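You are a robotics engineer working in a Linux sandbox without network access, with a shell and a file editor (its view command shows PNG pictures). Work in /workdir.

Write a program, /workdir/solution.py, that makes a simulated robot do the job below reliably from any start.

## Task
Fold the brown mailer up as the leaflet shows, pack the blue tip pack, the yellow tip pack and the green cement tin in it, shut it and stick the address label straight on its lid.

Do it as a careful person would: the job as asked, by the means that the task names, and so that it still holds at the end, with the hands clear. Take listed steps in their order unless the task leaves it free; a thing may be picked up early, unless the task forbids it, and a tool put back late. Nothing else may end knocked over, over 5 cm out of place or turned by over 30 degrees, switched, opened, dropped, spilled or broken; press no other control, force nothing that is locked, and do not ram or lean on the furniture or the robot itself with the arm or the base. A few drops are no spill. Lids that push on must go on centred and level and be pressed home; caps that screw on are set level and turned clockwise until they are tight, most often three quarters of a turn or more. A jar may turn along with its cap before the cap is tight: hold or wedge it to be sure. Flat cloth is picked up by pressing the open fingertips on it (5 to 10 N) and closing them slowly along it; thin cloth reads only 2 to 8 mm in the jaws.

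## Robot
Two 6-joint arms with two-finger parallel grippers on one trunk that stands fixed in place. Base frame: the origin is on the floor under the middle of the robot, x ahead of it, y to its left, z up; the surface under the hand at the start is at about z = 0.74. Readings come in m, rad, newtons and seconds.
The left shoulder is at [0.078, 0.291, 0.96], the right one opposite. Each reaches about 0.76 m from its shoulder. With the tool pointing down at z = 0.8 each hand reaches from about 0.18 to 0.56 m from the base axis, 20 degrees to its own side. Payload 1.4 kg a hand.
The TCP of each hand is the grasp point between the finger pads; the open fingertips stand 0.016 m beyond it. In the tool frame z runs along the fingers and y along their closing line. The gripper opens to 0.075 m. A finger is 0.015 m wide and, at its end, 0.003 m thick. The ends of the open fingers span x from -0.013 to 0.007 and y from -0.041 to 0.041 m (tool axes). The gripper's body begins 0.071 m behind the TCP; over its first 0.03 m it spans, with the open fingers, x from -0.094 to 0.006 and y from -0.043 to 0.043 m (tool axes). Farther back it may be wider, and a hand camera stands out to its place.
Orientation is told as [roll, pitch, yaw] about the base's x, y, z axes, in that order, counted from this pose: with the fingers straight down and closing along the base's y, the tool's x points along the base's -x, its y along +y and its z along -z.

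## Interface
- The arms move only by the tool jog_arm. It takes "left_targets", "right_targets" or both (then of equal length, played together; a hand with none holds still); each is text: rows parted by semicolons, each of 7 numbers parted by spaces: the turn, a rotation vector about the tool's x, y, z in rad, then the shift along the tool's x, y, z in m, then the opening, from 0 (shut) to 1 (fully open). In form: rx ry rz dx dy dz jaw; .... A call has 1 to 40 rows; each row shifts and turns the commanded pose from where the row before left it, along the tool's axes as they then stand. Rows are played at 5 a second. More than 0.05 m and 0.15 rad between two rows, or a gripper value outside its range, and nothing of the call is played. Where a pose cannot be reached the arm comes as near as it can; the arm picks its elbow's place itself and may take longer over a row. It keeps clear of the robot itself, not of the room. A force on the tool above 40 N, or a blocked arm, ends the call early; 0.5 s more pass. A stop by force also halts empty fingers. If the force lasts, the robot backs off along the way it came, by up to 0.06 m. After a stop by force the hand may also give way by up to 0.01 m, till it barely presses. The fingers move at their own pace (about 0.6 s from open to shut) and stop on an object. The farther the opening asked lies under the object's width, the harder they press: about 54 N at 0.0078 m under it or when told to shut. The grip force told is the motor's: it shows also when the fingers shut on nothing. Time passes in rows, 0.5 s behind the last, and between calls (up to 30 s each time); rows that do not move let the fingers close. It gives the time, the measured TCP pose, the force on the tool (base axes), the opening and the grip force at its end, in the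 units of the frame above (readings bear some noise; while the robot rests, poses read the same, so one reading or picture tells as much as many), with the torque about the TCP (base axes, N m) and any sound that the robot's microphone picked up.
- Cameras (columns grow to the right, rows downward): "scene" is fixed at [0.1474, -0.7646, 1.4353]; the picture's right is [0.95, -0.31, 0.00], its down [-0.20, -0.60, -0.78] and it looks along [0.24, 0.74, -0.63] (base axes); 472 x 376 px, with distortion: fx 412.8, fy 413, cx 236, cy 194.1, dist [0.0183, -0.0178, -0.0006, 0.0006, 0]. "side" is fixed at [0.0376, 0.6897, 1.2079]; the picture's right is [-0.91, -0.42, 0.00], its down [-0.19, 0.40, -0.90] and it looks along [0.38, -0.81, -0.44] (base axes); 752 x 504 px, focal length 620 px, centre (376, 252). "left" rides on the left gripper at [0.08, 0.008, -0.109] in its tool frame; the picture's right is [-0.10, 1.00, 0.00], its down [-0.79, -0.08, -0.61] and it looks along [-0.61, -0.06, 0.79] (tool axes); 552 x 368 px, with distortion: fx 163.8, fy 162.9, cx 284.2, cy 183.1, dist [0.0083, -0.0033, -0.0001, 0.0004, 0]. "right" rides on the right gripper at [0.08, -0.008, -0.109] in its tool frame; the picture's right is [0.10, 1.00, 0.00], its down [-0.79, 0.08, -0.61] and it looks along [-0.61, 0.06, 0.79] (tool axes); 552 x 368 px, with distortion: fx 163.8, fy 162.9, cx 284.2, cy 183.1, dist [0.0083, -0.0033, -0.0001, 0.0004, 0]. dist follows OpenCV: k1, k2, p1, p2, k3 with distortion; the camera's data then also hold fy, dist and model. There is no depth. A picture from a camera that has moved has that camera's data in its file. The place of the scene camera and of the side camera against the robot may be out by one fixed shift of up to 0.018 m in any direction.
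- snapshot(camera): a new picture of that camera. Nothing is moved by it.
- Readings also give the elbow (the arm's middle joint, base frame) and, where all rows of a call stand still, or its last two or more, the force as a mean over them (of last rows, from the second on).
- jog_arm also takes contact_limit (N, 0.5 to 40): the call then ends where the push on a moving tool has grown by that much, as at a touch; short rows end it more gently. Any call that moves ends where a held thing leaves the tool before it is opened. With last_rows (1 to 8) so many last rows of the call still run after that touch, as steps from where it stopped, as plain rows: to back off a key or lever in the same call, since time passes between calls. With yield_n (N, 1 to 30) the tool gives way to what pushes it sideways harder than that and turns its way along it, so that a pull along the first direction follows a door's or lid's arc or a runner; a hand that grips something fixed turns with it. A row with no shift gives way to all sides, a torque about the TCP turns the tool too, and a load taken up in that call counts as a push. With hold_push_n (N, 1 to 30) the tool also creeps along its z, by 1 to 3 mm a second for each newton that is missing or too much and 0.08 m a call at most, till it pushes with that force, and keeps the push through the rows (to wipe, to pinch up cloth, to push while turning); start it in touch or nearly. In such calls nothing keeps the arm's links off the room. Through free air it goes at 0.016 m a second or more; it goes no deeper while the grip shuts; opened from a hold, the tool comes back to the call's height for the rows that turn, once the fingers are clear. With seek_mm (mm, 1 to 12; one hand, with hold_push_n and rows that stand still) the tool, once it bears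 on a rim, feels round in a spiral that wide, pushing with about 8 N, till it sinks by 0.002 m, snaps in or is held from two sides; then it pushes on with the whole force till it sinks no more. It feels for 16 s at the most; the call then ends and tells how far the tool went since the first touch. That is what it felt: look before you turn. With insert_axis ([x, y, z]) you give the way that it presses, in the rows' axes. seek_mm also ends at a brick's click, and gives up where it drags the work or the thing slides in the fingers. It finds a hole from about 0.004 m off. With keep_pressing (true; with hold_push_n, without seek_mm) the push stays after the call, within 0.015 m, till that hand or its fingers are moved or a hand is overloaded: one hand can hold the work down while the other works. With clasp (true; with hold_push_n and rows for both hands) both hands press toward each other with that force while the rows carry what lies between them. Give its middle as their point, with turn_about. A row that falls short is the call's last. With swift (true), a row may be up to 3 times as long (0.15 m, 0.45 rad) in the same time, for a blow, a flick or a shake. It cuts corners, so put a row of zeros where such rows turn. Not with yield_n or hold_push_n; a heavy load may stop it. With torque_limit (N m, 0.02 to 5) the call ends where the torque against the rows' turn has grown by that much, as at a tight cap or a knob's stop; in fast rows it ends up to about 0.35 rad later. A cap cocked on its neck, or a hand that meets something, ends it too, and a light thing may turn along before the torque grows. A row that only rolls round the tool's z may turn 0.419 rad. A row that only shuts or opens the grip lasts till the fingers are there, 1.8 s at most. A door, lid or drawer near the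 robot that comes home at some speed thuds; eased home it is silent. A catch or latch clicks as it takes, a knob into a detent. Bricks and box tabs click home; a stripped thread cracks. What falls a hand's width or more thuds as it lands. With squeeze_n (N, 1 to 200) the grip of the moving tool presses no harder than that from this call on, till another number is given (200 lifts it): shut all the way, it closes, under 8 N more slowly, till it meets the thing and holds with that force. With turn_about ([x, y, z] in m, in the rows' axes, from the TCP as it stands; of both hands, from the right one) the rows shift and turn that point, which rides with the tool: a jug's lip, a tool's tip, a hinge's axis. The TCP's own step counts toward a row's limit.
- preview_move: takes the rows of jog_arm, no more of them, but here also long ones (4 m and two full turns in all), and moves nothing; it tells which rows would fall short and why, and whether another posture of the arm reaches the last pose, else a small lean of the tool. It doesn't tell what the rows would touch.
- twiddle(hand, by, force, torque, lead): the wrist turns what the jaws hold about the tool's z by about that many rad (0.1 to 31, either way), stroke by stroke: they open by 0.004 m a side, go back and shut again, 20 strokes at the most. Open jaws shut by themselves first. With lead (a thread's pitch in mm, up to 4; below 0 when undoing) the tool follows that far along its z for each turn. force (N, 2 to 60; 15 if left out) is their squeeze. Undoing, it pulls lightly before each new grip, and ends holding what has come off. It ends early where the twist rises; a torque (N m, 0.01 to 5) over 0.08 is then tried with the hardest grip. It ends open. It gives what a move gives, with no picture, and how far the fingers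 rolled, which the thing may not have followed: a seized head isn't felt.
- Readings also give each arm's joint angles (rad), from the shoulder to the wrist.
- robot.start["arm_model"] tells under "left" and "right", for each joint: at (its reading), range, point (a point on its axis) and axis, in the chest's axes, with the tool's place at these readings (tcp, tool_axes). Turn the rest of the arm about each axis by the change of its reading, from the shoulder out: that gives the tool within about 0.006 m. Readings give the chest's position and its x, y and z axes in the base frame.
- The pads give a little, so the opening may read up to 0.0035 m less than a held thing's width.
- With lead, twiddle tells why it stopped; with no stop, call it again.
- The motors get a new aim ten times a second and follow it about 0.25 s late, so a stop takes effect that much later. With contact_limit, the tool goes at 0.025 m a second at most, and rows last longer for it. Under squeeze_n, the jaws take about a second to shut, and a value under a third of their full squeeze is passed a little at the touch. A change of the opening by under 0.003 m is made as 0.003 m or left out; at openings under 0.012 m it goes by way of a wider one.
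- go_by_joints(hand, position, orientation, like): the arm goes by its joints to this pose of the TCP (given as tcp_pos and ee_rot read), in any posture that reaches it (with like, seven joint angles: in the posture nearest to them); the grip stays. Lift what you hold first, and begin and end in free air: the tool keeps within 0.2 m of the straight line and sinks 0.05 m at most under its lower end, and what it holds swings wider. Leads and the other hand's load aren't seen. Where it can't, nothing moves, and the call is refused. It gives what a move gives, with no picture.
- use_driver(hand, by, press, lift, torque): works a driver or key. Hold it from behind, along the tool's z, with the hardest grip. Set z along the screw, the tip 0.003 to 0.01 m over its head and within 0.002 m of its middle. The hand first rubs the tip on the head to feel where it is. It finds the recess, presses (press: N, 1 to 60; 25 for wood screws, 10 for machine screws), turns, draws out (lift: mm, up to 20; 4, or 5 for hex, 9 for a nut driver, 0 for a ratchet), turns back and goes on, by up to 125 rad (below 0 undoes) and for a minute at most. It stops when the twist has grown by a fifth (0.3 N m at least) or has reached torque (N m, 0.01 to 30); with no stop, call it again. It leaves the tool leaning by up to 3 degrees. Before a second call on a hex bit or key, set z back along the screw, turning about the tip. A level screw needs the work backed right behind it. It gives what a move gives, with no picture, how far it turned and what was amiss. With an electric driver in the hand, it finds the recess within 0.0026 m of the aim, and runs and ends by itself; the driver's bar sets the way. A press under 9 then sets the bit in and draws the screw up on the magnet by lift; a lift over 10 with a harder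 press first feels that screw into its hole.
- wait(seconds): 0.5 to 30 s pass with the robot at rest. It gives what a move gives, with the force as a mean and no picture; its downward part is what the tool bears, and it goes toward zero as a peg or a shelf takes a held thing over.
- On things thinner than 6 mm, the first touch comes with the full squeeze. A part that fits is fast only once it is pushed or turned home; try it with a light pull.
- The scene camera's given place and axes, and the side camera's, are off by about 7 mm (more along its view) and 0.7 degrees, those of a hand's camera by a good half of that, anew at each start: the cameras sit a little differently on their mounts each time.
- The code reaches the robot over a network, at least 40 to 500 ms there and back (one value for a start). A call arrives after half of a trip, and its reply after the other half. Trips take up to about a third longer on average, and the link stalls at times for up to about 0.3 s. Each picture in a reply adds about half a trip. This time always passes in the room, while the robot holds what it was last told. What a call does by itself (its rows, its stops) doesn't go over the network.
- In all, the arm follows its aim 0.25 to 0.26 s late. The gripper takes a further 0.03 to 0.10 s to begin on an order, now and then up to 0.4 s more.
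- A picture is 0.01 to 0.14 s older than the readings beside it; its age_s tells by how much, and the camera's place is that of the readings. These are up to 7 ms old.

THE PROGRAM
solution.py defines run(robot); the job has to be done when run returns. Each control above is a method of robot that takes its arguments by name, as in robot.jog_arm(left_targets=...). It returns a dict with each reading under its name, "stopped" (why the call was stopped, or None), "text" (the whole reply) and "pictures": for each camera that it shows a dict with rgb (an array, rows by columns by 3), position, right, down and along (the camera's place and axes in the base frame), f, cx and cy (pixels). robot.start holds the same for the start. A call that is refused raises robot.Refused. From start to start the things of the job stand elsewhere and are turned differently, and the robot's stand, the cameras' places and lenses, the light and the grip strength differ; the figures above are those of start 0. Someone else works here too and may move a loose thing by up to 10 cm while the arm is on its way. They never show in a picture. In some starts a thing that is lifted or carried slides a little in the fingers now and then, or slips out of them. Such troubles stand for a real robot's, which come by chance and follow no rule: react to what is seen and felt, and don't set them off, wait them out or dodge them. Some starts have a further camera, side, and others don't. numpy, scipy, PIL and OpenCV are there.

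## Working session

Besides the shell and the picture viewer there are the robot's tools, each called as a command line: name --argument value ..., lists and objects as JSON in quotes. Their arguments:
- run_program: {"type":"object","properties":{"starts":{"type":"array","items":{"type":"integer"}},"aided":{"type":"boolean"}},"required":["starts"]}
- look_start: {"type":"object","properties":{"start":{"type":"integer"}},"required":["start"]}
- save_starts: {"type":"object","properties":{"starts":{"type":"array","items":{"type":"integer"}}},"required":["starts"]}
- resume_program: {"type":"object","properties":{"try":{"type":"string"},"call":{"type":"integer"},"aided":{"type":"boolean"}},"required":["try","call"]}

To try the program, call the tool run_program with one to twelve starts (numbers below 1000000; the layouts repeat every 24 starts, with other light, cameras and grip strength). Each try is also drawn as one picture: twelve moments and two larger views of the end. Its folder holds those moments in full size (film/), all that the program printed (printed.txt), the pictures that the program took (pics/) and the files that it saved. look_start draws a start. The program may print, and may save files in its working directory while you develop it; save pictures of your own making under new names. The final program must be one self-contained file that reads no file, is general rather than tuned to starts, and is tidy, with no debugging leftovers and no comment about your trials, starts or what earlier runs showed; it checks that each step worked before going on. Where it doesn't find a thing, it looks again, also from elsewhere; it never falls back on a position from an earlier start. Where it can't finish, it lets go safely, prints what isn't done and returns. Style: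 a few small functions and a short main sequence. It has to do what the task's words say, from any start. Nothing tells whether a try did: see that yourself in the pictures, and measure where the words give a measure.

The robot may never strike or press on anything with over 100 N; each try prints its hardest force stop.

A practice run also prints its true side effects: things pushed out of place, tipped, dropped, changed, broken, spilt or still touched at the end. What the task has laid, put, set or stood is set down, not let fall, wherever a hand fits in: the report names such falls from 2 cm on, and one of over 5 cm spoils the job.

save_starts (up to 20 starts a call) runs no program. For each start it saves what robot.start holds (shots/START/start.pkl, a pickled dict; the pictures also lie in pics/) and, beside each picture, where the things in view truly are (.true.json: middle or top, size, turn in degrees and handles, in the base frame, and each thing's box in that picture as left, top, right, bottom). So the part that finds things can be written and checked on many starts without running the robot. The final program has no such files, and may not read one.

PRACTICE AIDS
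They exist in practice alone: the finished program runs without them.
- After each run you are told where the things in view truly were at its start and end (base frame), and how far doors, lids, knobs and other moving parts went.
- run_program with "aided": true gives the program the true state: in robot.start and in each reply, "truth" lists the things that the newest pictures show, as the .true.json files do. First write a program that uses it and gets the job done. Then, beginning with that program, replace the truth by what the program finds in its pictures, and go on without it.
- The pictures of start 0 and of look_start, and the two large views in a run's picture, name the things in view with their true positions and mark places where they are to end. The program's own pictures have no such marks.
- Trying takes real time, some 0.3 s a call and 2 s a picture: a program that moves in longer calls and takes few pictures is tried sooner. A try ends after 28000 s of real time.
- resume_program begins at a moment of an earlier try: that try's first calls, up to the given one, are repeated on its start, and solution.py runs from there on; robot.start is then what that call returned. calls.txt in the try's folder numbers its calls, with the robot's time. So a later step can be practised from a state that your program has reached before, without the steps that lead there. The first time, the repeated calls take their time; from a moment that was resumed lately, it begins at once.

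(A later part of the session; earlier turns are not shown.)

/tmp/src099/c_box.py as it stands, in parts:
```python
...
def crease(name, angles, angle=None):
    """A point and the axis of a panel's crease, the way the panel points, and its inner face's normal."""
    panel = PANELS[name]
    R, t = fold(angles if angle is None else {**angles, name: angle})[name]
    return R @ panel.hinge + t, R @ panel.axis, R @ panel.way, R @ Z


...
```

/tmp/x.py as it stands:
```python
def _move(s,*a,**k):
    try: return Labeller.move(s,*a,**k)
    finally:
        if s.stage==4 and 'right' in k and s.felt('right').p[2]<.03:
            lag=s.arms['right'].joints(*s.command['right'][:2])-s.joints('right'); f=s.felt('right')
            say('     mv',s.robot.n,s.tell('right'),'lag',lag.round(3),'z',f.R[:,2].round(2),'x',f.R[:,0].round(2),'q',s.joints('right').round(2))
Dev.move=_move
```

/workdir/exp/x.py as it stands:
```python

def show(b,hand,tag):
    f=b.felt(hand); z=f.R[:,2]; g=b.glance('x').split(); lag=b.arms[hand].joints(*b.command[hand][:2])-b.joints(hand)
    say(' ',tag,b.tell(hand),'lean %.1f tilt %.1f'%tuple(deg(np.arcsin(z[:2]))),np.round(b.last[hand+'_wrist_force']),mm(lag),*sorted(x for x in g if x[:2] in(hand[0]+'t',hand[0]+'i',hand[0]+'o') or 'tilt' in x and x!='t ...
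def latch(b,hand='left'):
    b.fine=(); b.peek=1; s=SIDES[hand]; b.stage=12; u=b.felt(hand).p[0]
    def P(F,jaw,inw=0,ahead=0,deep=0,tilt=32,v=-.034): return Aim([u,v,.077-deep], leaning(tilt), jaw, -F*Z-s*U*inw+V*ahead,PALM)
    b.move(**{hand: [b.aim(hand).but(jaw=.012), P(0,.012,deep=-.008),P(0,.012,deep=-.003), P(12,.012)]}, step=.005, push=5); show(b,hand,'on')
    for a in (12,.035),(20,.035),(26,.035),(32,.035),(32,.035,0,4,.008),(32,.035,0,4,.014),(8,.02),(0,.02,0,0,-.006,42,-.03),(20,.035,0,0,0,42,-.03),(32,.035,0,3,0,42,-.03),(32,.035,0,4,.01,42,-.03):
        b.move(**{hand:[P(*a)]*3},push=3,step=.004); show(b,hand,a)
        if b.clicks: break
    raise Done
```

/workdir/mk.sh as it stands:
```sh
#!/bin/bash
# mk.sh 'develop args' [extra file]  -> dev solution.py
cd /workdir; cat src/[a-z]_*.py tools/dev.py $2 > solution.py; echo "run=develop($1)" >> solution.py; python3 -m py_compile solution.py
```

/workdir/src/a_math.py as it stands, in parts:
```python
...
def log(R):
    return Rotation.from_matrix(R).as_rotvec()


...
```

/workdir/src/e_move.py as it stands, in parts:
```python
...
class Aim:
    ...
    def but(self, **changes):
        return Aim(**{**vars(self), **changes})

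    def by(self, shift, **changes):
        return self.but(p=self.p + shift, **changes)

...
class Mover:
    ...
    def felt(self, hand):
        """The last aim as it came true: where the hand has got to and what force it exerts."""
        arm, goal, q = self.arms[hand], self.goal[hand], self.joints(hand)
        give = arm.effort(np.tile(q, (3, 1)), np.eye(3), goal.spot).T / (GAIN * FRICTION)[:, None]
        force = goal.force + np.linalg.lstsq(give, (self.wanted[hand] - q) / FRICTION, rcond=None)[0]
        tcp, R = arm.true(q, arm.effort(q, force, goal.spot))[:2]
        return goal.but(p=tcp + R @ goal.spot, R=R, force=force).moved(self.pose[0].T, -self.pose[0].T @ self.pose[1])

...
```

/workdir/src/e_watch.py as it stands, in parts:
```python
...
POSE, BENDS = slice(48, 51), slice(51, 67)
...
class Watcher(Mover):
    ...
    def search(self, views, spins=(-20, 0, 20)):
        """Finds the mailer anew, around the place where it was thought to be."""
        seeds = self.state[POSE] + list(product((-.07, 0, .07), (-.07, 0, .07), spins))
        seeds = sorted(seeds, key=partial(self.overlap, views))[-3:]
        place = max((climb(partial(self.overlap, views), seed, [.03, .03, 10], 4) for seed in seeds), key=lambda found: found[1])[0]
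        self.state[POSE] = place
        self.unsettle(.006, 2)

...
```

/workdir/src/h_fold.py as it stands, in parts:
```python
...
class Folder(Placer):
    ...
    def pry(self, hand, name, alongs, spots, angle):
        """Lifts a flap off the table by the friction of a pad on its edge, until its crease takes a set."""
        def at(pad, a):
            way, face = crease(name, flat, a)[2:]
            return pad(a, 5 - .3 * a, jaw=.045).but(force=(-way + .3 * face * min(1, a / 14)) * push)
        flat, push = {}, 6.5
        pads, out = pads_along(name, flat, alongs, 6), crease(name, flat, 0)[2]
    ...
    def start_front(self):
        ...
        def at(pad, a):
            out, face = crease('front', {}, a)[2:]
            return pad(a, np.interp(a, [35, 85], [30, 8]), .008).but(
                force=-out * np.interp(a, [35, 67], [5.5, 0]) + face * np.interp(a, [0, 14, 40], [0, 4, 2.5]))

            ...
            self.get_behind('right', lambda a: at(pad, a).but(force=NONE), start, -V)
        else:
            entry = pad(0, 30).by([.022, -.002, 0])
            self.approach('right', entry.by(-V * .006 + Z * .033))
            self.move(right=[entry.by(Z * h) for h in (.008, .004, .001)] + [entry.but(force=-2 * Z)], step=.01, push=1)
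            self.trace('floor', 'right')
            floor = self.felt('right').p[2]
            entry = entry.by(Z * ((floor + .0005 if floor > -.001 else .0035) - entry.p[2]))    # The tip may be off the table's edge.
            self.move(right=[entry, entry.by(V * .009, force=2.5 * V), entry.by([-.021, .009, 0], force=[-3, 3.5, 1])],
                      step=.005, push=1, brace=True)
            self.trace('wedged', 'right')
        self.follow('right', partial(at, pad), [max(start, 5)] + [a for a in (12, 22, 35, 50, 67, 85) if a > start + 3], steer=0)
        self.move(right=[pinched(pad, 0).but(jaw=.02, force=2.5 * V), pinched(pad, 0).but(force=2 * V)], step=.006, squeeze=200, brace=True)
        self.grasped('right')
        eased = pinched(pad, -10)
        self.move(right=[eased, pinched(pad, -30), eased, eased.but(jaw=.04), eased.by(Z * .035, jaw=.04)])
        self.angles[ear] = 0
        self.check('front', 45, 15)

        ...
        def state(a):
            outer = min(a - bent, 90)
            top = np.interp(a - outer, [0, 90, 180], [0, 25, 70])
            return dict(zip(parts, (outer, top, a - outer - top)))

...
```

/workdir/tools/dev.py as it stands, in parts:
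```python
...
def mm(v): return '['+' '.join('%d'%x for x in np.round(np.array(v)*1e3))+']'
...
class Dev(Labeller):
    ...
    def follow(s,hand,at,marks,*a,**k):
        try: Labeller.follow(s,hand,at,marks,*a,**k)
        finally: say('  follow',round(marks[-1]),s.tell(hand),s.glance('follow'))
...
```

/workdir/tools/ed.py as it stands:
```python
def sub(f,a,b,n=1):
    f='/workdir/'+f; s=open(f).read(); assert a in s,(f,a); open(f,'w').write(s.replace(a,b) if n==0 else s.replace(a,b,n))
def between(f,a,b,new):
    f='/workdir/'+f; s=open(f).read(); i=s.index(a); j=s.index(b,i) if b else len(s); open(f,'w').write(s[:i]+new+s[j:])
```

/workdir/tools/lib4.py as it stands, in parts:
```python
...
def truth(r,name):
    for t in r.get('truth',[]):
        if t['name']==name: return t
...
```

View /workdir/v/m.png

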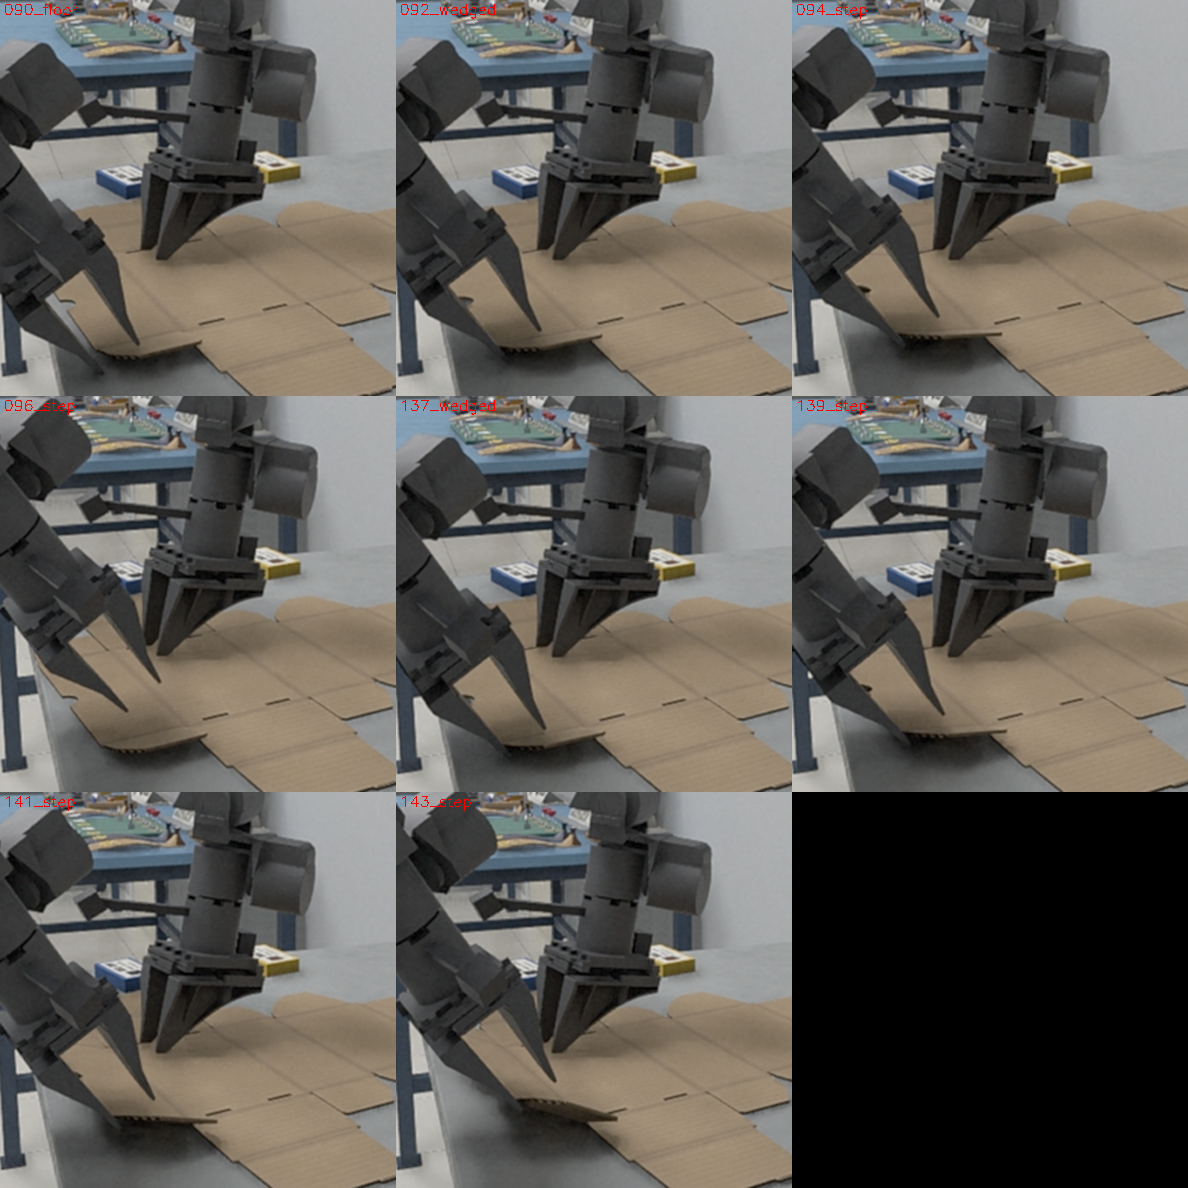

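```bash
cd /workdir && cat > /tmp/w.py <<'E'
import glob,re
rows=[]
for f in sorted(glob.glob('runs/1[34][0189]_start*/log.txt')+glob.glob('runs/127_start*/log.txt')):
    L=open(f).read().split('\n')
    for i,l in enumerate(L):
        if l.startswith('  wedged'):
            nxt=[x for x in L[i+1:i+8] if x.startswith(('  FAILED','  look'))][0]
            look=[x for x in L[:i] if x.startswith('  look')][-1]; ear=re.findall(r'rfe(\d+)','\n'.join(L[:i]))[-1]
            pr=[x for x in L[:i] if x.startswith('  pair')][-1].split()[1]
            rows.append((nxt.startswith('  FAILED'),f[5:-8].replace('_start','/'),pr,re.search(r'\[.*?\] \S+',look)[0],ear,L[i-1].split(' r ')[1].split(' w')[0],'|',l.split(' r ')[1].split(' w')[0],nxt[-40:-20] if nxt.startswith('  FAILED') else ''))
for r in sorted(rows): print(*r[1:])
E
python3 /tmp/w.py; grep -n "front ear" src/c_box.py
```

```text
127/66 7 [418 56] -81.3 17 [127 -133 2] d[1 -1 2] F[0 1 -4] | [113 -124 4] d[8 -1 1] F[-4 4 0] 
127/67 7 [393 -28] -91.6 16 [128 -133 2] d[2 -2 2] F[0 2 -6] | [116 -124 3] d[11 -1 0] F[-4 4 -1] 
127/68 7 [394 -2] -88.7 17 [128 -133 2] d[2 -2 2] F[0 2 -5] | [109 -125 2] d[4 -2 0] F[-3 4 0] 
127/69 7 [393 -26] -84.4 16 [128 -133 1] d[2 -1 1] F[0 1 -4] | [115 -123 3] d[10 0 1] F[-4 3 0] 
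127/70 7 [392 -11] -93.4 17 [126 -132 2] d[0 0 2] F[0 1 -5] | [119 -125 3] d[14 -2 0] F[-5 4 0] 
127/71 7 [437 -32] -88.4 15 [127 -134 1] d[1 -3 1] F[0 2 -4] | [117 -124 3] d[12 -1 2] F[-5 4 -1] 
127/72 7 [396 -14] -89.0 18 [126 -133 1] d[0 -1 1] F[0 2 -5] | [115 -125 2] d[10 -2 0] F[-4 4 0] 
127/73 7 [390 -86] -91.2 16 [127 -132 2] d[1 -1 2] F[0 4 -9] | [111 -122 4] d[6 1 1] F[-4 4 -2] 
127/74 7 [394 -25] -90.8 16 [129 -135 1] d[3 -3 1] F[0 2 -6] | [114 -124 2] d[9 -1 0] F[-4 4 0] 
127/75 7 [408 -103] -88.7 15 [127 -133 1] d[1 -1 1] F[1 3 -6] | [109 -123 2] d[4 0 1] F[-3 5 -3] 
127/76 7 [400 10] -86.3 16 [127 -133 1] d[1 -1 1] F[0 1 -4] | [117 -125 2] d[12 -3 0] F[-4 3 1] 
127/77 7 [394 -15] -92.1 17 [128 -134 2] d[2 -3 2] F[0 3 -6] | [118 -123 4] d[13 0 2] F[-5 4 -2] 
131/78 7 [438 -19] -89.2 17 [127 -133 2] d[1 -1 2] F[0 2 -5] | [114 -124 3] d[9 -2 0] F[-4 4 0] 
131/79 7 [446 -18] -88.1 17 [129 -136 -4] d[3 -5 -4] F[0 -1 1] | [118 -125 -2] d[13 -2 2] F[-5 5 -2] 
131/80 7 [419 -15] -90.0 13 [129 -135 1] d[3 -3 1] F[0 1 -4] | [109 -124 2] d[4 -1 0] F[-3 4 0] 
131/81 7 [446 -128] -88.6 16 [124 -133 2] d[-2 -2 2] F[2 5 -11] | [111 -125 2] d[6 -3 0] F[-3 6 -4] 
131/82 7 [391 -18] -87.9 16 [128 -133 3] d[2 -1 3] F[0 2 -5] | [116 -124 4] d[11 -2 0] F[-4 4 0] 
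131/83 7 [415 -24] -92.1 17 [127 -133 2] d[1 -1 2] F[0 2 -6] | [115 -124 3] d[10 -1 1] F[-4 4 -1] 
131/84 7 [404 -81] -79.0 13 [126 -134 1] d[0 -2 1] F[2 6 -9] | [114 -117 6] d[9 6 4] F[-6 1 3] 
131/85 7 [393 -21] -87.4 16 [128 -135 1] d[2 -3 1] F[0 3 -6] | [117 -123 2] d[12 -1 1] F[-4 3 0] 
131/86 7 [391 31] -87.4 17 [127 -136 -4] d[1 -4 -4] F[0 0 -1] | [115 -124 -2] d[10 -2 1] F[-4 4 0] 
131/87 7 [400 -15] -77.5 16 [127 -134 1] d[1 -2 1] F[1 2 -6] | [113 -126 2] d[8 -3 0] F[-4 5 -1] 
131/88 7 [393 105] -91.6 17 [127 -135 2] d[1 -3 2] F[0 1 -4] | [118 -125 2] d[13 -3 0] F[-5 4 0] 
131/89 7 [436 5] -91.2 16 [128 -135 -5] d[2 -4 -5] F[0 -1 0] | [113 -125 -6] d[8 -2 -2] F[-4 3 2] 
138/100 7 [399 10] -87.8 16 [126 -134 2] d[0 -2 2] F[0 2 -5] | [115 -124 1] d[10 -1 -1] F[-4 3 2] 
138/101 7 [394 -12] -91.9 17 [126 -133 3] d[0 -1 3] F[0 3 -7] | [115 -122 5] d[10 1 2] F[-4 4 0] 
138/90 7 [421 50] -86.3 18 [128 -136 1] d[2 -4 1] F[0 2 -4] | [118 -123 3] d[13 -1 1] F[-5 4 0] 
138/91 7 [391 -38] -91.8 17 [129 -134 1] d[3 -2 1] F[0 1 -4] | [114 -125 2] d[9 -2 0] F[-4 4 0] 
138/92 7 [394 -1] -89.1 17 [127 -133 2] d[1 -1 2] F[0 1 -4] | [114 -127 2] d[9 -4 0] F[-4 5 -1] 
138/93 7 [394 -14] -88.2 16 [126 -133 1] d[0 -1 1] F[0 2 -7] | [116 -124 3] d[11 -1 1] F[-4 4 -1] 
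138/94 7 [390 -11] -92.4 17 [126 -134 1] d[0 -2 1] F[0 2 -5] | [119 -126 2] d[14 -3 0] F[-5 5 -1] 
138/95 7 [429 -34] -87.2 16 [128 -135 1] d[2 -4 1] F[0 3 -6] | [119 -124 4] d[14 -1 2] F[-5 4 -2] 
138/96 7 [394 -13] -88.7 19 [127 -134 1] d[1 -2 1] F[0 2 -6] | [114 -124 2] d[9 -1 0] F[-4 4 0] 
138/97 7 [393 -73] -90.1 17 [127 -132 2] d[1 -1 2] F[0 2 -5] | [116 -124 3] d[11 -1 1] F[-4 4 -2] 
138/98 7 [393 -29] -91.4 18 [128 -133 2] d[2 -1 2] F[0 3 -8] | [114 -125 3] d[9 -2 0] F[-4 5 -2] 
138/99 7 [409 -108] -87.5 14 [128 -135 1] d[2 -3 1] F[1 5 -11] | [112 -122 2] d[7 1 0] F[-5 1 4] 
139/102 7 [437 -20] -89.2 16 [128 -133 2] d[2 -1 2] F[0 2 -4] | [117 -125 4] d[12 -2 1] F[-4 3 1] 
139/103 7 [445 -19] -88.0 17 [128 -137 -4] d[2 -5 -4] F[0 0 -1] | [115 -125 2] d[10 -2 -1] F[-4 2 2] 
139/104 7 [411 -15] -92.4 16 [130 -134 -4] d[4 -2 -4] F[0 -2 4] | [115 -125 2] d[10 -2 -1] F[-4 3 3] 
139/105 7 [446 -128] -88.9 17 [126 -134 3] d[0 -2 3] F[2 6 -13] | [110 -123 3] d[5 0 0] F[-4 3 1] 
139/106 7 [391 -28] -88.0 17 [127 -133 2] d[1 -1 2] F[0 3 -6] | [117 -126 2] d[12 -3 -1] F[-4 3 1] 
139/107 7 [417 -26] -92.0 17 [126 -133 2] d[0 -1 2] F[0 2 -6] | [119 -124 3] d[14 -1 1] F[-5 4 -1] 
139/108 7 [403 -86] -83.4 16 [128 -135 2] d[2 -3 2] F[1 6 -9] | [113 -121 6] d[8 2 4] F[-4 5 -2] 
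139/109 7 [391 -22] -86.4 17 [127 -135 1] d[1 -3 1] F[1 3 -6] | [111 -124 2] d[6 -1 0] F[-4 4 1] 
139/110 7 [391 31] -86.5 16 [129 -137 -4] d[3 -5 -4] F[0 0 0] | [111 -125 3] d[6 -2 0] F[-4 5 -1] 
139/111 7 [397 6] -79.6 16 [126 -135 2] d[0 -3 2] F[1 4 -8] | [110 -125 2] d[5 -2 -1] F[-4 4 0] 
139/112 7 [393 108] -90.9 19 [127 -134 2] d[1 -2 2] F[0 1 -3] | [116 -125 2] d[11 -2 0] F[-4 4 0] 
139/113 7 [436 7] -91.9 16 [128 -135 -4] d[2 -3 -4] F[0 0 0] | [111 -126 2] d[6 -3 -1] F[-4 4 0] 
140/126 7 [436 -5] -89.7 18 [126 -131 3] d[0 0 3] F[0 1 -4] | [115 -124 4] d[10 -1 1] F[-4 4 0] 
140/127 7 [447 -15] -89.1 17 [129 -136 -4] d[3 -4 -4] F[0 -1 0] | [110 -124 5] d[5 -1 1] F[-4 5 -1] 
140/128 7 [419 -14] -91.5 17 [128 -134 -4] d[2 -2 -4] F[0 -2 2] | [113 -124 2] d[8 -1 -1] F[-4 3 1] 
140/129 7 [435 -78] -82.7 17 [126 -134 2] d[0 -2 2] F[1 3 -7] | [111 -124 6] d[6 -1 3] F[-3 5 -3] 
140/130 7 [392 -29] -88.5 17 [126 -132 2] d[0 0 2] F[0 2 -5] | [113 -124 3] d[8 -1 0] F[-4 4 -2] 
140/131 7 [407 -32] -91.4 16 [128 -133 2] d[2 -2 2] F[0 2 -5] | [115 -124 3] d[10 -2 0] F[-4 4 -1] 
140/132 7 [411 -68] -76.2 16 [124 -132 1] d[-2 -1 1] F[1 4 -7] | [110 -121 4] d[5 2 3] F[-4 6 -2] 
140/133 7 [396 -21] -88.7 17 [126 -131 2] d[0 0 2] F[0 1 -4] | [110 -124 3] d[5 -1 0] F[-4 3 1] 
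140/134 7 [392 31] -86.9 15 [128 -134 -5] d[2 -3 -5] F[0 -1 1] | [110 -125 2] d[5 -3 -2] F[-3 4 0] 
140/135 7 [401 -17] -77.4 15 [126 -133 2] d[0 -1 2] F[1 2 -6] | [114 -125 2] d[9 -2 0] F[-4 3 1] 
140/136 7 [392 105] -91.6 20 [128 -133 1] d[2 -1 1] F[0 1 -3] | [117 -124 1] d[12 -1 0] F[-5 4 0] 
140/137 7 [440 6] -89.8 16 [128 -137 -5] d[2 -5 -5] F[0 0 -1] | [112 -127 4] d[7 -4 0] F[-4 5 -1] 
131/80 7 [418 -14] -90.8 13 [128 -137 -4] d[2 -5 -4] F[0 0 -1] | [125 -135 -5] d[20 -12 -1] F[-4 7 -3] AILED 159 the right 
131/80 7 [418 -14] -91.4 17 [129 -136 -3] d[3 -4 -3] F[0 -1 0] | [125 -134 -5] d[20 -11 -2] F[-5 6 -1] AILED 124 the right 
131/84 7 [402 -80] -80.4 13 [125 -133 1] d[-1 -2 1] F[2 7 -12] | [116 -121 5] d[11 2 4] F[-5 3 -1] FAILED 94 the right 
140/129 7 [431 -81] -85.8 17 [127 -133 2] d[1 -1 2] F[1 3 -7] | [112 -124 6] d[7 -1 3] F[-3 6 -5] AILED 102 the right 
140/129 7 [433 -79] -84.1 17 [126 -132 2] d[0 0 2] F[1 2 -6] | [111 -124 4] d[6 -1 1] F[-4 4 -1] AILED 137 the right 
140/132 7 [403 -72] -80.7 13 [125 -132 1] d[-1 0 1] F[1 5 -10] | [115 -118 5] d[10 4 4] F[-5 4 -3] e commanded pose is 
140/132 7 [409 -70] -78.5 16 [126 -133 1] d[0 -1 1] F[1 3 -7] | [111 -120 4] d[6 2 3] F[-4 3 1] e commanded pose is 
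140/137 7 [437 6] -91.4 16 [128 -136 -4] d[2 -4 -4] F[0 0 0] | [113 -127 2] d[8 -4 -2] F[-4 4 1] AILED 111 the right 
27:                ('front ear', 'front', (.095, -.095), [(u, -v) for u, v in ear[::-1]]),
```

```bash
cd /workdir && sed -i 's/force=\[-3, 3.5, 1\])/force=[-3, 3.5, -3])/' src/h_fold.py && ./mk.sh "source='140',stage=3,stop=4,tries=3,peek=1,fine=(4,),steps=(4,)" /tmp/x.py && echo ok
```

```text
ok
```

resume_program --try "140_start132" --call 66 --aided true

```text
start 132: the program ran to its end; ended at 282 s after 169 calls; force stops 0; side effects: parcel is still touched; picture: runs/143_start132/film.png
truly, at the start (base frame, m): brown mailer middle [0.434, -0.084, 0.741], turned -81.0 degrees; blue tip pack middle [0.406, 0.233, 0.749], turned 107.0 degrees; brown mailer inside top [0.437, -0.083, 0.743], turned -81.0 degrees; yellow tip pack middle [0.589, 0.238, 0.749], turned 104.0 degrees; green cement tin middle [0.498, 0.234, 0.748], turned -135.0 degrees; address label middle [0.57, -0.384, 0.815], turned -115.0 degrees; white dye bottle middle [0.385, -0.63, 0.782], turned -90.0 degrees; brown mailer right front ear middle [0.362, -0.217, 0.741], turned to -0.0 degrees (shut 90.0, open 0.0); brown mailer right inner wall middle [0.467, -0.295, 0.741], turned to 0.0 degrees (shut 90.0, open 0.0); brown mailer right wall top middle [0.461, -0.257, 0.741], turned to 0.0 degrees (shut 90.0, open 0.0); dauber brush middle [0.495, -0.63, 0.778], turned 90.0 degrees; brown mailer right outer wall middle [0.455, -0.217, 0.741], turned to -0.0 degrees (shut 90.0, open 0.0); brown polish tin middle [0.385, -0.72, 0.757], turned 90.0 degrees; label feeder middle [0.594, -0.395, 0.777], turned -115.0 degrees; brown mailer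 front wall middle [0.342, -0.098, 0.741], turned to -0.0 degrees (shut 90.0, open 0.0); black polish lid middle [0.495, -0.72, 0.747], turned 90.0 degrees
truly, at the end (base frame, m): brown mailer middle [0.425, -0.075, 0.741], turned -76.0 degrees; blue tip pack middle [0.406, 0.233, 0.749], turned 107.0 degrees; brown mailer inside top [0.429, -0.074, 0.743], turned -76.0 degrees; yellow tip pack middle [0.589, 0.238, 0.749], turned 104.0 degrees; green cement tin middle [0.498, 0.234, 0.748], turned -135.0 degrees; address label middle [0.57, -0.384, 0.815], turned -115.0 degrees; brown mailer left back ear middle [0.485, 0.064, 0.742], turned to 0.2 degrees (shut 90.0, open 0.0); brown mailer back wall middle [0.516, -0.052, 0.741], turned to 0.0 degrees (shut 90.0, open 0.0); brown mailer left outer wall middle [0.393, 0.057, 0.741], turned to 0.0 degrees (shut 90.0, open 0.0); brown mailer front wall middle [0.361, -0.09, 0.776], turned to 74.8 degrees (shut 90.0, open 0.0); brown mailer right front ear middle [0.387, -0.207, 0.775], turned to -6.9 degrees (shut 90.0, open 0.0); brown mailer left wall top middle [0.383, 0.095, 0.742], turned to 0.1 degrees (shut 90.0, open 0.0); brown mailer left front ear middle [0.332, 0.026, 0.775], turned to -1.0 degrees (shut 90.0, open 0.0); brown mailer left lid wing middle [0.576, 0.08, 0.742], turned to 0.2 degrees (shut 90.0, open 0.0); brown mailer lid middle [0.604, -0.03, 0.741], turned to -0.0 degrees (shut 90.0, open 0.0); brown mailer left inner wall middle [0.374, 0.133, 0.742], turned to -0.0 degrees (shut 90.0, open 0.0)
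truly, parts that move: brown mailer right front ear turns from 90 (shut) to 0 (open) degrees: -0 at the start, -9.4 to 37.7 on the way, -6.9 at the end; brown mailer right inner wall turns from 90 (shut) to 0 (open) degrees: 0 at the start, 0 to 0 on the way, -0 at the end; brown mailer right wall top turns from 90 (shut) to 0 (open) degrees: 0 at the start, 0 to 0.1 on the way, 0 at the end; brown mailer right outer wall turns from 90 (shut) to 0 (open) degrees: -0 at the start, -0 to -0 on the way, -0 at the end; brown mailer front wall turns from 90 (shut) to 0 (open) degrees: -0 at the start, -0 to 138.4 on the way, 74.8 at the end; brown mailer left outer wall turns from 90 (shut) to 0 (open) degrees: -0 at the start, -0 to 0.2 on the way, 0 at the end; brown mailer left wall top turns from 90 (shut) to 0 (open) degrees: 0.1 at the start, 0.1 to 0.1 on the way, 0.1 at the end; brown mailer left inner wall turns from 90 (shut) to 0 (open) degrees: -0 at the start, -0 to -0 on the way, -0 at the end
Trying again, as the right hand missed its grip.
Trying again, as the right hand missed its grip.
```

```bash
cd /workdir && grep -v 'found\|look\|pair\|  mv' runs/143_start132/log.txt | sed 's/ w[0-9.]* l \[.*|/ |/' | cut -c1-150 | head -50
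```

```text
== 4 stand_front call 66 t 89.9
  floor 73 r [153 -85 -2] d[1 -2 -2] F[0 0 -2] w44.9 | [418 -78 741] -81 tilt0 
  seated 75 r [146 -81 -2] d[-2 2 -1] F[-6 0 -10] w45.3 | [418 -78 741] -81 tilt0 
  pried 77 r [136 -82 32] d[1 1 -2] F[-6 0 -2] w45.5 | [418 -78 741] -81 tilt0 rfe38
  astray 87 r [127 -139 31] d[1 -1 -2] F[0 2 -3] w29.9 | [418 -78 741] -81 tilt0 rfe14
  anchor 89 right [-1 -1 -1] 1.1
  floor 92 r [126 -133 1] d[0 -2 1] F[1 4 -7] w29.9 | [418 -78 741] -81 tilt0 rfe14
  wedged 94 r [110 -119 4] d[5 3 3] F[-4 4 -4] w30.1 | [419 -77 741] -81 tilt0 rfe16
   step 12 r [114 -114 17] d[10 11 9] F[-3 3 3] | [421 -76 742] -79 tilt0 FR11 rfe20
   step 22 r [114 -111 28] d[10 10 7] F[-3 3 2] | [421 -76 742] -79 tilt0 FR19 rfe25
   step 35 r [102 -96 45] d[-2 17 9] F[-1 2 -2] | [421 -76 741] -79 tilt0 FR5 rfe15
   step 50 r [100 -98 49] d[-4 4 -1] F[0 -1 1] | [421 -76 741] -79 tilt0 FR5 rfe15
   step 67 r [104 -86 59] d[0 -2 -1] F[0 -1 1] | [421 -76 741] -79 tilt0 FR5 rfe15
   step 85 r [104 -66 67] d[0 -2 0] F[0 0 -1] | [421 -76 741] -79 tilt0 FR5 rfe15
  follow 85 r [104 -66 67] d[0 -2 0] F[0 0 -1] w29.9 | [421 -76 741] -79 tilt0 FR5 rfe15
  pinch 109 r [114 -48 62] d[-1 13 2] F[0 0 1] w0.0 | [421 -76 741] -79 tilt0 FR5 rfe15
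  FAILED 110 the right hand missed its grip
  astray 132 l [-73 -14 47] d[-3 1 -1] F[-1 -1 1] w29.9 | [421 -76 742] -79 tilt0 FR5 rfe15
  anchor 134 left [1 0 0] 1.1
  floor 140 r [125 -132 1] d[-1 -1 1] F[1 4 -7] w29.9 | [421 -76 741] -79 tilt0 FR5 rfe13
  wedged 142 r [111 -116 5] d[6 6 3] F[-5 -1 1] w30.1 | [421 -76 741] -79 tilt0 FR8 rfe14
   step 12 r [117 -113 16] d[13 12 8] F[-4 -1 6] | [422 -75 741] -79 tilt0 FR16 rfe14
   step 22 r [118 -104 35] d[14 17 14] F[-4 5 2] | [422 -75 741] -78 tilt0 FR31 rfe17
   step 35 r [112 -106 41] d[8 8 5] F[-2 4 -1] | [422 -75 741] -78 tilt0 FR32 rfe18
   step 50 r [98 -86 55] d[-6 16 6] F[0 0 0] | [422 -75 741] -78 tilt0 FR11 rfe16
   step 67 r [104 -86 60] d[0 -1 -1] F[0 0 1] | [422 -75 741] -78 tilt0 FR11 rfe16
   step 85 r [103 -64 66] d[-1 0 -1] F[0 0 0] | [422 -75 741] -78 tilt0 FR11 rfe16
  follow 85 r [103 -64 66] d[-1 0 -1] F[0 0 0] w29.9 | [422 -75 741] -78 tilt0 FR11 rfe16
  pinch 157 r [112 -46 62] d[-3 15 2] F[0 0 1] w0.0 | [422 -75 741] -78 tilt0 FR11 rfe16
  FAILED 158 the right hand missed its grip
  astray 180 l [-71 -17 51] d[-1 -2 3] F[-1 0 1] w29.9 | [422 -75 742] -78 tilt0 FR11 rfe16
  anchor 182 left [0 0 0] 1.1
   step 22 r [105 -101 31] d[1 19 10] F[-2 1 2] | [423 -74 742] -77 tilt0 FR35 rfe16
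   step 35 r [102 -103 38] d[-2 10 3] F[-1 0 2] | [423 -74 742] -77 tilt0 FR38 rfe16
   step 50 r [102 -103 45] d[-2 -2 -5] F[0 0 4] | [423 -74 741] -77 tilt0 FR43 rfe16
   step 67 r [103 -86 58] d[-1 -1 -3] F[0 2 3] | [424 -74 741] -77 tilt0 FR61 rfe16
   step 85 r [101 -63 66] d[-3 1 -1] F[0 3 0] | [424 -74 741] -77 tilt0 FR81 rfe16
  follow 85 r [101 -63 66] d[-3 1 -1] F[0 3 0] w30.4 | [424 -74 741] -77 tilt0 FR81 rfe16
  pinch 200 r [109 -58 61] d[-6 4 1] F[1 2 -1] w2.1 | [424 -74 741] -77 tilt0 FR84
   step 58 r [49 -99 47] d[-1 -7 -4] F[1 -1 3] | [424 -74 741] -77 tilt0 FR51 rfe-5
   step 70 r [50 -85 55] d[0 -7 -2] F[1 1 2] | [424 -74 741] -77 tilt0 FR65 rfe-5
   step 83 r [51 -71 60] d[1 -6 -2] F[0 2 1] | [424 -74 742] -77 tilt0 FR77 rfe-5
   step 96 r [50 -61 59] d[0 -10 -3] F[0 3 0] | [425 -74 741] -76 tilt0 FR86 rfe-5
   step 109 r [50 -39 57] d[0 -1 -2] F[0 3 0] | [425 -75 741] -76 tilt0 FR106 rfe-5
   step 122 r [50 -27 52] d[0 -2 -1] F[0 2 -1] | [425 -75 741] -76 tilt0 FR119 rfe-5
   step 135 r [50 -17 45] d[0 -2 0] F[0 2 -2] | [425 -75 741] -76 tilt0 FR130 rfe-5
   step 148 r [48 -11 40] d[-2 -5 5] F[-1 3 -5] | [425 -75 741] -76 tilt0 FR138 lfe-6 rfe-9
  follow 148 r [48 -11 40] d[-2 -5 5] F[-1 3 -5] w29.9 | [425 -75 741] -76 tilt0 FR138 lfe-7 rfe-9
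  over 229 r [48 -11 40] d[-2 -5 5] F[-1 3 -5] w29.9 | [425 -75 741] -76 tilt0 FR138 lfe-7 rfe-9
STOP 235
```

```bash
cd /workdir && cat > /tmp/e.py <<'E'
from ed import *
sub('src/h_fold.py','force=[-3, 3.5, -3])','force=[-3, 3.5, 1])')
sub('src/h_fold.py','''        def at(pad, a):
            out, face = crease('front', {}, a)[2:]
            return pad(a, np.interp(a, [35, 85], [30, 8]), .008).but(
                force=''','''        def at(pad, a, short=0):
            out, face = crease('front', {}, a)[2:]
            return pad(a, np.interp(a, [35, 85], [30, 8]), .008).by(
                U * np.interp(a, [35, 67], [short, 0]), force=''')
sub('src/h_fold.py','''        self.follow('right', partial(at, pad), [max(start, 5)] + [a for a in (12, 22, 35, 50, 67, 85) if a > start + 3], steer=0)
''','''        marks = [max(start, 5)] + [a for a in (12, 22, 35, 50, 67, 85) if a > start + 3]
        self.follow('right', partial(at, pad, short=np.clip(self.felt('right').p[0] - .106, 0, .008)), marks, steer=0)
''')
E
PYTHONPATH=tools python3 /tmp/e.py; ./mk.sh "source='140',stage=3,stop=4,tries=3,peek=1,fine=(4,),steps=(4,)" /tmp/x.py && echo ok
```

```text
ok
```

resume_program --try "140_start132" --call 66 --aided true

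```text
start 132: the program ran to its end; ended at 231 s after 117 calls; force stops 0; side effects: parcel is still touched; picture: runs/144_start132/film.png
truly, at the start (base frame, m): brown mailer middle [0.434, -0.084, 0.741], turned -81.0 degrees; blue tip pack middle [0.406, 0.233, 0.749], turned 107.0 degrees; brown mailer inside top [0.437, -0.083, 0.743], turned -81.0 degrees; yellow tip pack middle [0.589, 0.238, 0.749], turned 104.0 degrees; green cement tin middle [0.498, 0.234, 0.748], turned -135.0 degrees; address label middle [0.57, -0.384, 0.815], turned -115.0 degrees; white dye bottle middle [0.385, -0.63, 0.782], turned -90.0 degrees; brown mailer right front ear middle [0.362, -0.217, 0.741], turned to -0.0 degrees (shut 90.0, open 0.0); brown mailer right inner wall middle [0.467, -0.295, 0.741], turned to 0.0 degrees (shut 90.0, open 0.0); brown mailer right wall top middle [0.461, -0.257, 0.741], turned to 0.0 degrees (shut 90.0, open 0.0); dauber brush middle [0.495, -0.63, 0.778], turned 90.0 degrees; brown mailer right outer wall middle [0.455, -0.217, 0.741], turned to -0.0 degrees (shut 90.0, open 0.0); brown polish tin middle [0.385, -0.72, 0.757], turned 90.0 degrees; label feeder middle [0.594, -0.395, 0.777], turned -115.0 degrees; brown mailer front wall middle [0.342, -0.098, 0.741], turned to -0.0 degrees (shut 90.0, open 0.0); black polish lid middle [0.495, -0.72, 0.747], turned 90.0 degrees
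truly, at the end (base frame, m): brown mailer middle [0.425, -0.074, 0.741], turned -77.0 degrees; blue tip pack middle [0.406, 0.233, 0.749], turned 107.0 degrees; brown mailer inside top [0.429, -0.073, 0.743], turned -77.0 degrees; yellow tip pack middle [0.589, 0.238, 0.749], turned 104.0 degrees; green cement tin middle [0.498, 0.234, 0.748], turned -135.0 degrees; address label middle [0.57, -0.384, 0.815], turned -115.0 degrees; brown mailer left outer wall middle [0.395, 0.058, 0.742], turned to 0.2 degrees (shut 90.0, open 0.0); brown mailer right front ear middle [0.364, -0.21, 0.753], turned to 15.0 degrees (shut 90.0, open 0.0); brown mailer left front ear middle [0.309, 0.023, 0.746], turned to 0.0 degrees (shut 90.0, open 0.0); brown mailer right outer wall middle [0.456, -0.205, 0.742], turned to 0.0 degrees (shut 90.0, open 0.0); brown mailer front wall middle [0.335, -0.094, 0.747], turned to 8.0 degrees (shut 90.0, open 0.0); brown mailer left wall top middle [0.386, 0.097, 0.742], turned to 0.1 degrees (shut 90.0, open 0.0); brown mailer right wall top middle [0.465, -0.244, 0.742], turned to 0.0 degrees (shut 90.0, open 0.0); brown mailer left back ear middle [0.488, 0.064, 0.742], turned to 0.2 degrees (shut 90.0, open 0.0); brown mailer back wall middle [0.516, -0.053, 0.742], turned to 0.0 degrees (shut 90.0, open 0.0); brown mailer right inner wall middle [0.473, -0.282, 0.742], turned to -0.0 degrees (shut 90.0, open 0.0)
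truly, parts that move: brown mailer right front ear turns from 90 (shut) to 0 (open) degrees: -0 at the start, -0 to 37.1 on the way, 15 at the end; brown mailer right inner wall turns from 90 (shut) to 0 (open) degrees: 0 at the start, 0 to 0 on the way, -0 at the end; brown mailer right wall top turns from 90 (shut) to 0 (open) degrees: 0 at the start, 0 to 0.1 on the way, 0 at the end; brown mailer right outer wall turns from 90 (shut) to 0 (open) degrees: -0 at the start, -0.1 to -0 on the way, 0 at the end; brown mailer front wall turns from 90 (shut) to 0 (open) degrees: -0 at the start, -0 to 27.8 on the way, 8 at the end; brown mailer left outer wall turns from 90 (shut) to 0 (open) degrees: -0 at the start, -0 to 0.2 on the way, 0.2 at the end; brown mailer left wall top turns from 90 (shut) to 0 (open) degrees: 0.1 at the start, 0.1 to 0.1 on the way, 0.1 at the end; brown mailer left inner wall turns from 90 (shut) to 0 (open) degrees: -0 at the start, -0 to -0 on the way, -0 at the end
Trying again, as a move was cut short: stopped in row 10 (right hand): the arm was blocked (hand on something outside); the commanded pose is now the measured one.
Trying again, as the right hand missed its grip.
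FAILED at stage 4 the right hand missed its grip
```

```bash
cd /workdir && grep -v 'found\|look\|pair\|  mv\|anchor\|astray' runs/144_start132/log.txt | sed 's/ w[0-9.]* l \[.*|/ |/' | cut -c1-130 | grep -v 'step \(5[1-9]\|6[0-6]\|7.\|8[0-4]\|9.\|1..\) '| head -36
```

```text
== 4 stand_front call 66 t 89.9
  floor 73 r [153 -84 -2] d[0 -1 -2] F[0 0 -2] w44.9 | [418 -78 741] -81 tilt0 
  seated 75 r [146 -82 -2] d[-2 1 -1] F[-6 0 -10] w45.3 | [418 -78 741] -81 tilt0 
  pried 77 r [136 -81 32] d[1 2 -2] F[-7 -1 -1] w45.5 | [418 -78 741] -81 tilt0 rfe37
  floor 89 r [125 -133 1] d[-1 -2 1] F[1 5 -8] w29.9 | [418 -78 741] -81 tilt0 rfe14
  NOTE 91 stopped in row 10 (right hand): the arm was blocked (hand on something outside); the commanded pose is now the measured 
  FAILED 93 a move was cut short: stopped in row 10 (right hand): the arm was blocked (hand on something outside); the commanded p
  plan 0.395,-0.070,-80
  floor 120 r [126 -133 1] d[0 -2 1] F[1 4 -8] w29.7 | [421 -76 741] -80 tilt0 rfe16
  wedged 122 r [109 -119 5] d[4 4 3] F[-3 6 -5] w30.1 | [422 -76 741] -80 tilt0 FR3 rfe16
   step 12 r [114 -115 15] d[7 10 7] F[-2 4 1] | [423 -75 741] -79 tilt0 FR10 rfe16
   step 22 r [112 -113 24] d[5 8 3] F[-2 3 0] | [423 -75 742] -79 tilt0 FR18 rfe17
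   step 35 r [95 -90 49] d[-12 23 13] F[0 3 -5] | [423 -75 741] -79 tilt0 rfe16
   step 50 r [107 -115 40] d[1 -13 -10] F[0 -1 1] | [423 -75 741] -79 tilt0 rfe16
   step 67 r [104 -89 60] d[0 -5 -1] F[0 1 -2] | [423 -75 741] -79 tilt0 rfe16
   step 85 r [102 -61 67] d[-2 3 0] F[0 0 -1] | [423 -75 741] -79 tilt0 rfe16
  follow 85 r [102 -61 67] d[-2 3 0] F[0 0 -1] w29.9 | [423 -75 741] -79 tilt0 rfe16
  pinch 137 r [113 -46 62] d[-2 15 3] F[0 0 0] w0.0 | [423 -75 741] -79 tilt0 rfe16
  FAILED 138 the right hand missed its grip
  floor 165 r [125 -134 1] d[-1 -2 1] F[2 7 -11] w29.9 | [423 -75 741] -79 tilt0 rfe15
  wedged 167 r [111 -118 5] d[6 5 3] F[-4 1 1] w30.1 | [423 -75 741] -79 tilt0 FR6 rfe16
   step 12 r [116 -112 17] d[7 13 9] F[-2 4 1] | [425 -74 742] -77 tilt0 FR15 rfe16
   step 22 r [115 -111 25] d[5 10 4] F[-3 0 3] | [425 -74 742] -77 tilt0 FR19 rfe17
   step 35 r [113 -107 37] d[4 6 2] F[-1 3 -1] | [425 -74 742] -77 tilt0 FR28 rfe22
   step 50 r [100 -86 54] d[-7 15 4] F[0 -1 0] | [425 -74 741] -77 tilt0 FR8 rfe15
   step 67 r [104 -92 57] d[0 -7 -4] F[0 0 0] | [425 -74 741] -77 tilt0 FR8 rfe15
   step 85 r [104 -68 65] d[0 -4 -1] F[0 0 0] | [425 -74 741] -77 tilt0 FR8 rfe15
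  follow 85 r [104 -68 65] d[0 -4 -1] F[0 0 0] w29.9 | [425 -74 741] -77 tilt0 FR8 rfe15
  pinch 182 r [113 -46 63] d[-2 15 3] F[0 0 0] w0.0 | [425 -74 741] -77 tilt0 FR8 rfe15
  FAILED 183 the right hand missed its grip
GAVE UP
```

```bash
cd /workdir && grep '== 4' runs/140_start130/log.txt; cat >> /tmp/x.py <<'E'
def _ob(s,*a): raise Done
Dev.overbend=_ob
def _gl(s,kind,g=Dev.glance):
    t=g(s,kind); m=s.robot.truth.get('brown mailer')
    if not m: return t
    d=np.array([*m['centre'][:2],m['yaw']])+s.off-s.state[POSE]
    return t+' moved %s %.1f'%(mm(d[:2]),d[2])
Dev.glance=_gl
E
./mk.sh "source='140',stage=3,stop=4,tries=1,peek=1,fine=(4,),steps=(4,)" /tmp/x.py; grep -n 'ear = ' src/c_box.py
```

```text
== 4 stand_front call 79 t 124.4
17:    ear = [(.095, .062), (.1478, .062), (.1478, .1118), (.1238, .1254), (.095, .1284)]
```

resume_program --try "140_start130" --call 79 --aided true

```text
start 130: the program ran to its end; ended at 196 s after 45 calls; force stops 0; side effects: parcel is still touched; picture: runs/145_start130/film.png
truly, at the start (base frame, m): brown mailer middle [0.342, -0.008, 0.741], turned -79.0 degrees; blue tip pack middle [0.401, 0.282, 0.749], turned 167.0 degrees; brown mailer inside top [0.346, -0.007, 0.743], turned -79.0 degrees; yellow tip pack middle [0.511, 0.315, 0.749], turned 66.0 degrees; green cement tin middle [0.618, 0.267, 0.748], turned -80.0 degrees; address label middle [0.554, -0.278, 0.815], turned -105.0 degrees; white dye bottle middle [0.335, -0.53, 0.782], turned -90.0 degrees; brown mailer left inner wall middle [0.303, 0.203, 0.741], turned to 0.0 degrees (shut 90.0, open 0.0); brown mailer left wall top middle [0.31, 0.164, 0.741], turned to 0.0 degrees (shut 90.0, open 0.0); brown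 mailer left outer wall middle [0.318, 0.125, 0.741], turned to -0.0 degrees (shut 90.0, open 0.0); brown mailer left back ear middle [0.41, 0.127, 0.741], turned to 0.0 degrees (shut 90.0, open 0.0); dauber brush middle [0.445, -0.53, 0.778], turned 90.0 degrees; brown mailer left front ear middle [0.23, 0.093, 0.741], turned to -0.0 degrees (shut 90.0, open 0.0); brown polish tin middle [0.335, -0.62, 0.757], turned 90.0 degrees; brown mailer left lid wing middle [0.502, 0.138, 0.741], turned to 0.0 degrees (shut 90.0, open 0.0); brown mailer right inner wall middle [0.382, -0.218, 0.741], turned to 0.0 degrees (shut 90.0, open 0.0)
truly, at the end (base frame, m): brown mailer middle [0.394, -0.031, 0.741], turned -87.0 degrees; blue tip pack middle [0.401, 0.282, 0.749], turned 167.0 degrees; brown mailer inside top [0.398, -0.031, 0.743], turned -87.0 degrees; yellow tip pack middle [0.511, 0.315, 0.749], turned 66.0 degrees; green cement tin middle [0.618, 0.267, 0.748], turned -80.0 degrees; address label middle [0.554, -0.278, 0.815], turned -105.0 degrees; brown mailer left outer wall middle [0.385, 0.104, 0.742], turned to 0.0 degrees (shut 90.0, open 0.0); brown mailer right front ear middle [0.32, -0.156, 0.767], turned to 2.2 degrees (shut 90.0, open 0.0); brown mailer left front ear middle [0.305, 0.084, 0.766], turned to 0.0 degrees (shut 90.0, open 0.0); brown mailer front wall middle [0.311, -0.036, 0.767], turned to 43.9 degrees (shut 90.0, open 0.0); brown mailer left wall top middle [0.383, 0.144, 0.742], turned to 0.1 degrees (shut 90.0, open 0.0); brown mailer left back ear middle [0.478, 0.095, 0.742], turned to 0.0 degrees (shut 90.0, open 0.0); brown mailer back wall middle [0.487, -0.025, 0.741], turned to 0.0 degrees (shut 90.0, open 0.0); brown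 mailer right outer wall middle [0.402, -0.166, 0.742], turned to 0.0 degrees (shut 90.0, open 0.0); brown mailer right wall top middle [0.404, -0.205, 0.742], turned to 0.1 degrees (shut 90.0, open 0.0); brown mailer left inner wall middle [0.381, 0.183, 0.742], turned to 0.0 degrees (shut 90.0, open 0.0)
truly, parts that move: brown mailer left inner wall turns from 90 (shut) to 0 (open) degrees: 0 at the start, 0 to 0 on the way, 0 at the end; brown mailer left wall top turns from 90 (shut) to 0 (open) degrees: 0 at the start, 0 to 0.1 on the way, 0.1 at the end; brown mailer left outer wall turns from 90 (shut) to 0 (open) degrees: -0 at the start, -0 to -0 on the way, 0 at the end; brown mailer left back ear turns from 90 (shut) to 0 (open) degrees: 0 at the start, 0 to 0 on the way, 0 at the end; brown mailer left front ear turns from 90 (shut) to 0 (open) degrees: -0 at the start, -0 to -0 on the way, 0 at the end; brown mailer left lid wing turns from 90 (shut) to 0 (open) degrees: 0 at the start, 0 to 0 on the way, 0 at the end; brown mailer right inner wall turns from 90 (shut) to 0 (open) degrees: 0 at the start, 0 to 0 on the way, -0 at the end; brown mailer right wall top turns from 90 (shut) to 0 (open) degrees: 0 at the start, 0 to 0.1 on the way, 0.1 at the end
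```

```bash
cd /workdir && grep -v 'found\|pair\|anchor\|astray' runs/145_start130/log.txt | sed 's/ w[0-9.]* l \[.*|/ |/' | cut -c1-190 | tail -n +8 | head -24
```

```text
  pried 90 r [135 -81 36] d[-1 2 0] F[-6 0 -2] w46.2 | [390 -32 741] -89 tilt0 rfe42 moved [0 -1] -0.9
  look 95 lrs q0.99 n440 [391 -28] -88.3 err[1 0] 0.9 rfe17(17)
  look 98 l q0.98 n136 [390 -28] -88.4 err[0 0] 0.7 
  look 101 r q0.99 n149 [392 -29] -88.6 err[2 -1] 0.6 
     mv 102 r [127 -132 2] d[1 -1 2] F[0 2 -6] w30.3 lag [-0.01  0.02  0.   -0.   -0.03 -0.  ] z [ 0.    0.51 -0.86] x [1. 0. 0.] q [ 0.97  0.33  2.67 -0.16  2.01 -0.7 ]
  floor 102 r [127 -132 2] d[1 -1 2] F[0 2 -6] w30.3 | [390 -32 741] -89 tilt0 rfe17 moved [-2 1] -0.6
     mv 104 r [114 -125 2] d[9 -3 0] F[-4 4 1] w30.6 lag [ 0.01 -0.01 -0.04 -0.13  0.01 -0.  ] z [ 0.03  0.49 -0.87] x [ 1.   -0.    0.04] q [ 0.98  0.37  2.57 -0.08  2.03 -0.69]
  wedged 104 r [114 -125 2] d[9 -3 0] F[-4 4 1] w30.6 | [391 -32 741] -88 tilt0 rfe23 moved [-1 1] 0.4
     mv 106 r [117 -117 12] d[5 7 4] F[-1 5 0] w30.9 lag [-0.01 -0.03 -0.02 -0.09  0.05 -0.02] z [ 0.03  0.53 -0.85] x [ 1.   -0.01  0.03] q [ 0.97  0.34  2.59 -0.09  2.06 -0.7 ]
   step 12 r [117 -117 12] d[5 7 4] F[-1 5 0] | [393 -31 741] -87 tilt0 FR8 rfe25 moved [1 2] 1.4
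     mv 108 r [116 -116 20] d[4 5 0] F[-1 2 2] w30.9 lag [-0.01 -0.03 -0.02 -0.05  0.03 -0.02] z [ 0.02  0.52 -0.85] x [ 1.   -0.01  0.01] q [ 0.96  0.29  2.58 -0.05  2.04 -0.71]
   step 22 r [116 -116 20] d[4 5 0] F[-1 2 2] | [393 -31 741] -87 tilt0 FR12 rfe34 moved [1 2] 1.4
   step 35 r [115 -111 33] d[3 2 -3] F[-1 2 4] | [393 -31 742] -87 tilt0 FR22 rfe38 moved [1 2] 1.4
   step 50 r [115 -99 49] d[7 3 0] F[-2 3 3] | [393 -31 741] -87 tilt0 FR38 rfe44 moved [1 2] 1.4
   step 67 r [114 -83 62] d[10 1 1] F[-2 3 2] | [393 -31 741] -87 tilt0 FR55 rfe48 moved [1 2] 1.4
   step 85 r [114 -65 68] d[10 -2 2] F[-1 3 -1] | [394 -31 741] -87 tilt0 FR70 rfe48 moved [2 2] 1.4
  follow 85 r [114 -65 68] d[10 -2 2] F[-1 3 -1] w30.9 | [394 -31 741] -87 tilt0 FR71 rfe48 moved [2 2] 1.4
  pinch 119 r [118 -61 68] d[3 1 8] F[0 3 -5] w2.1 | [394 -31 741] -87 tilt0 FR82 moved [2 2] 1.4
  look 124 lrs q0.99 n476 [394 -26] -86.3 err[0 1] 0.9 FR43(44) rfe0(2)
STOP 124
```

```bash
cd /workdir && sed -i 's/entry.by(\[-.021, .009, 0\], force=\[-3, 3.5, 1\])/entry.by([-.012, .009, 0], force=[-1, 2.5, 0])/; s/p\[0\] - .106, 0, .008)/p[0] - .106, 0, .012)/' src/h_fold.py && ./mk.sh "source='140',stage=3,stop=4,tries=3,peek=1,fine=(4,),steps=(4,)" /tmp/x.py
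```

```text
(no output)
```

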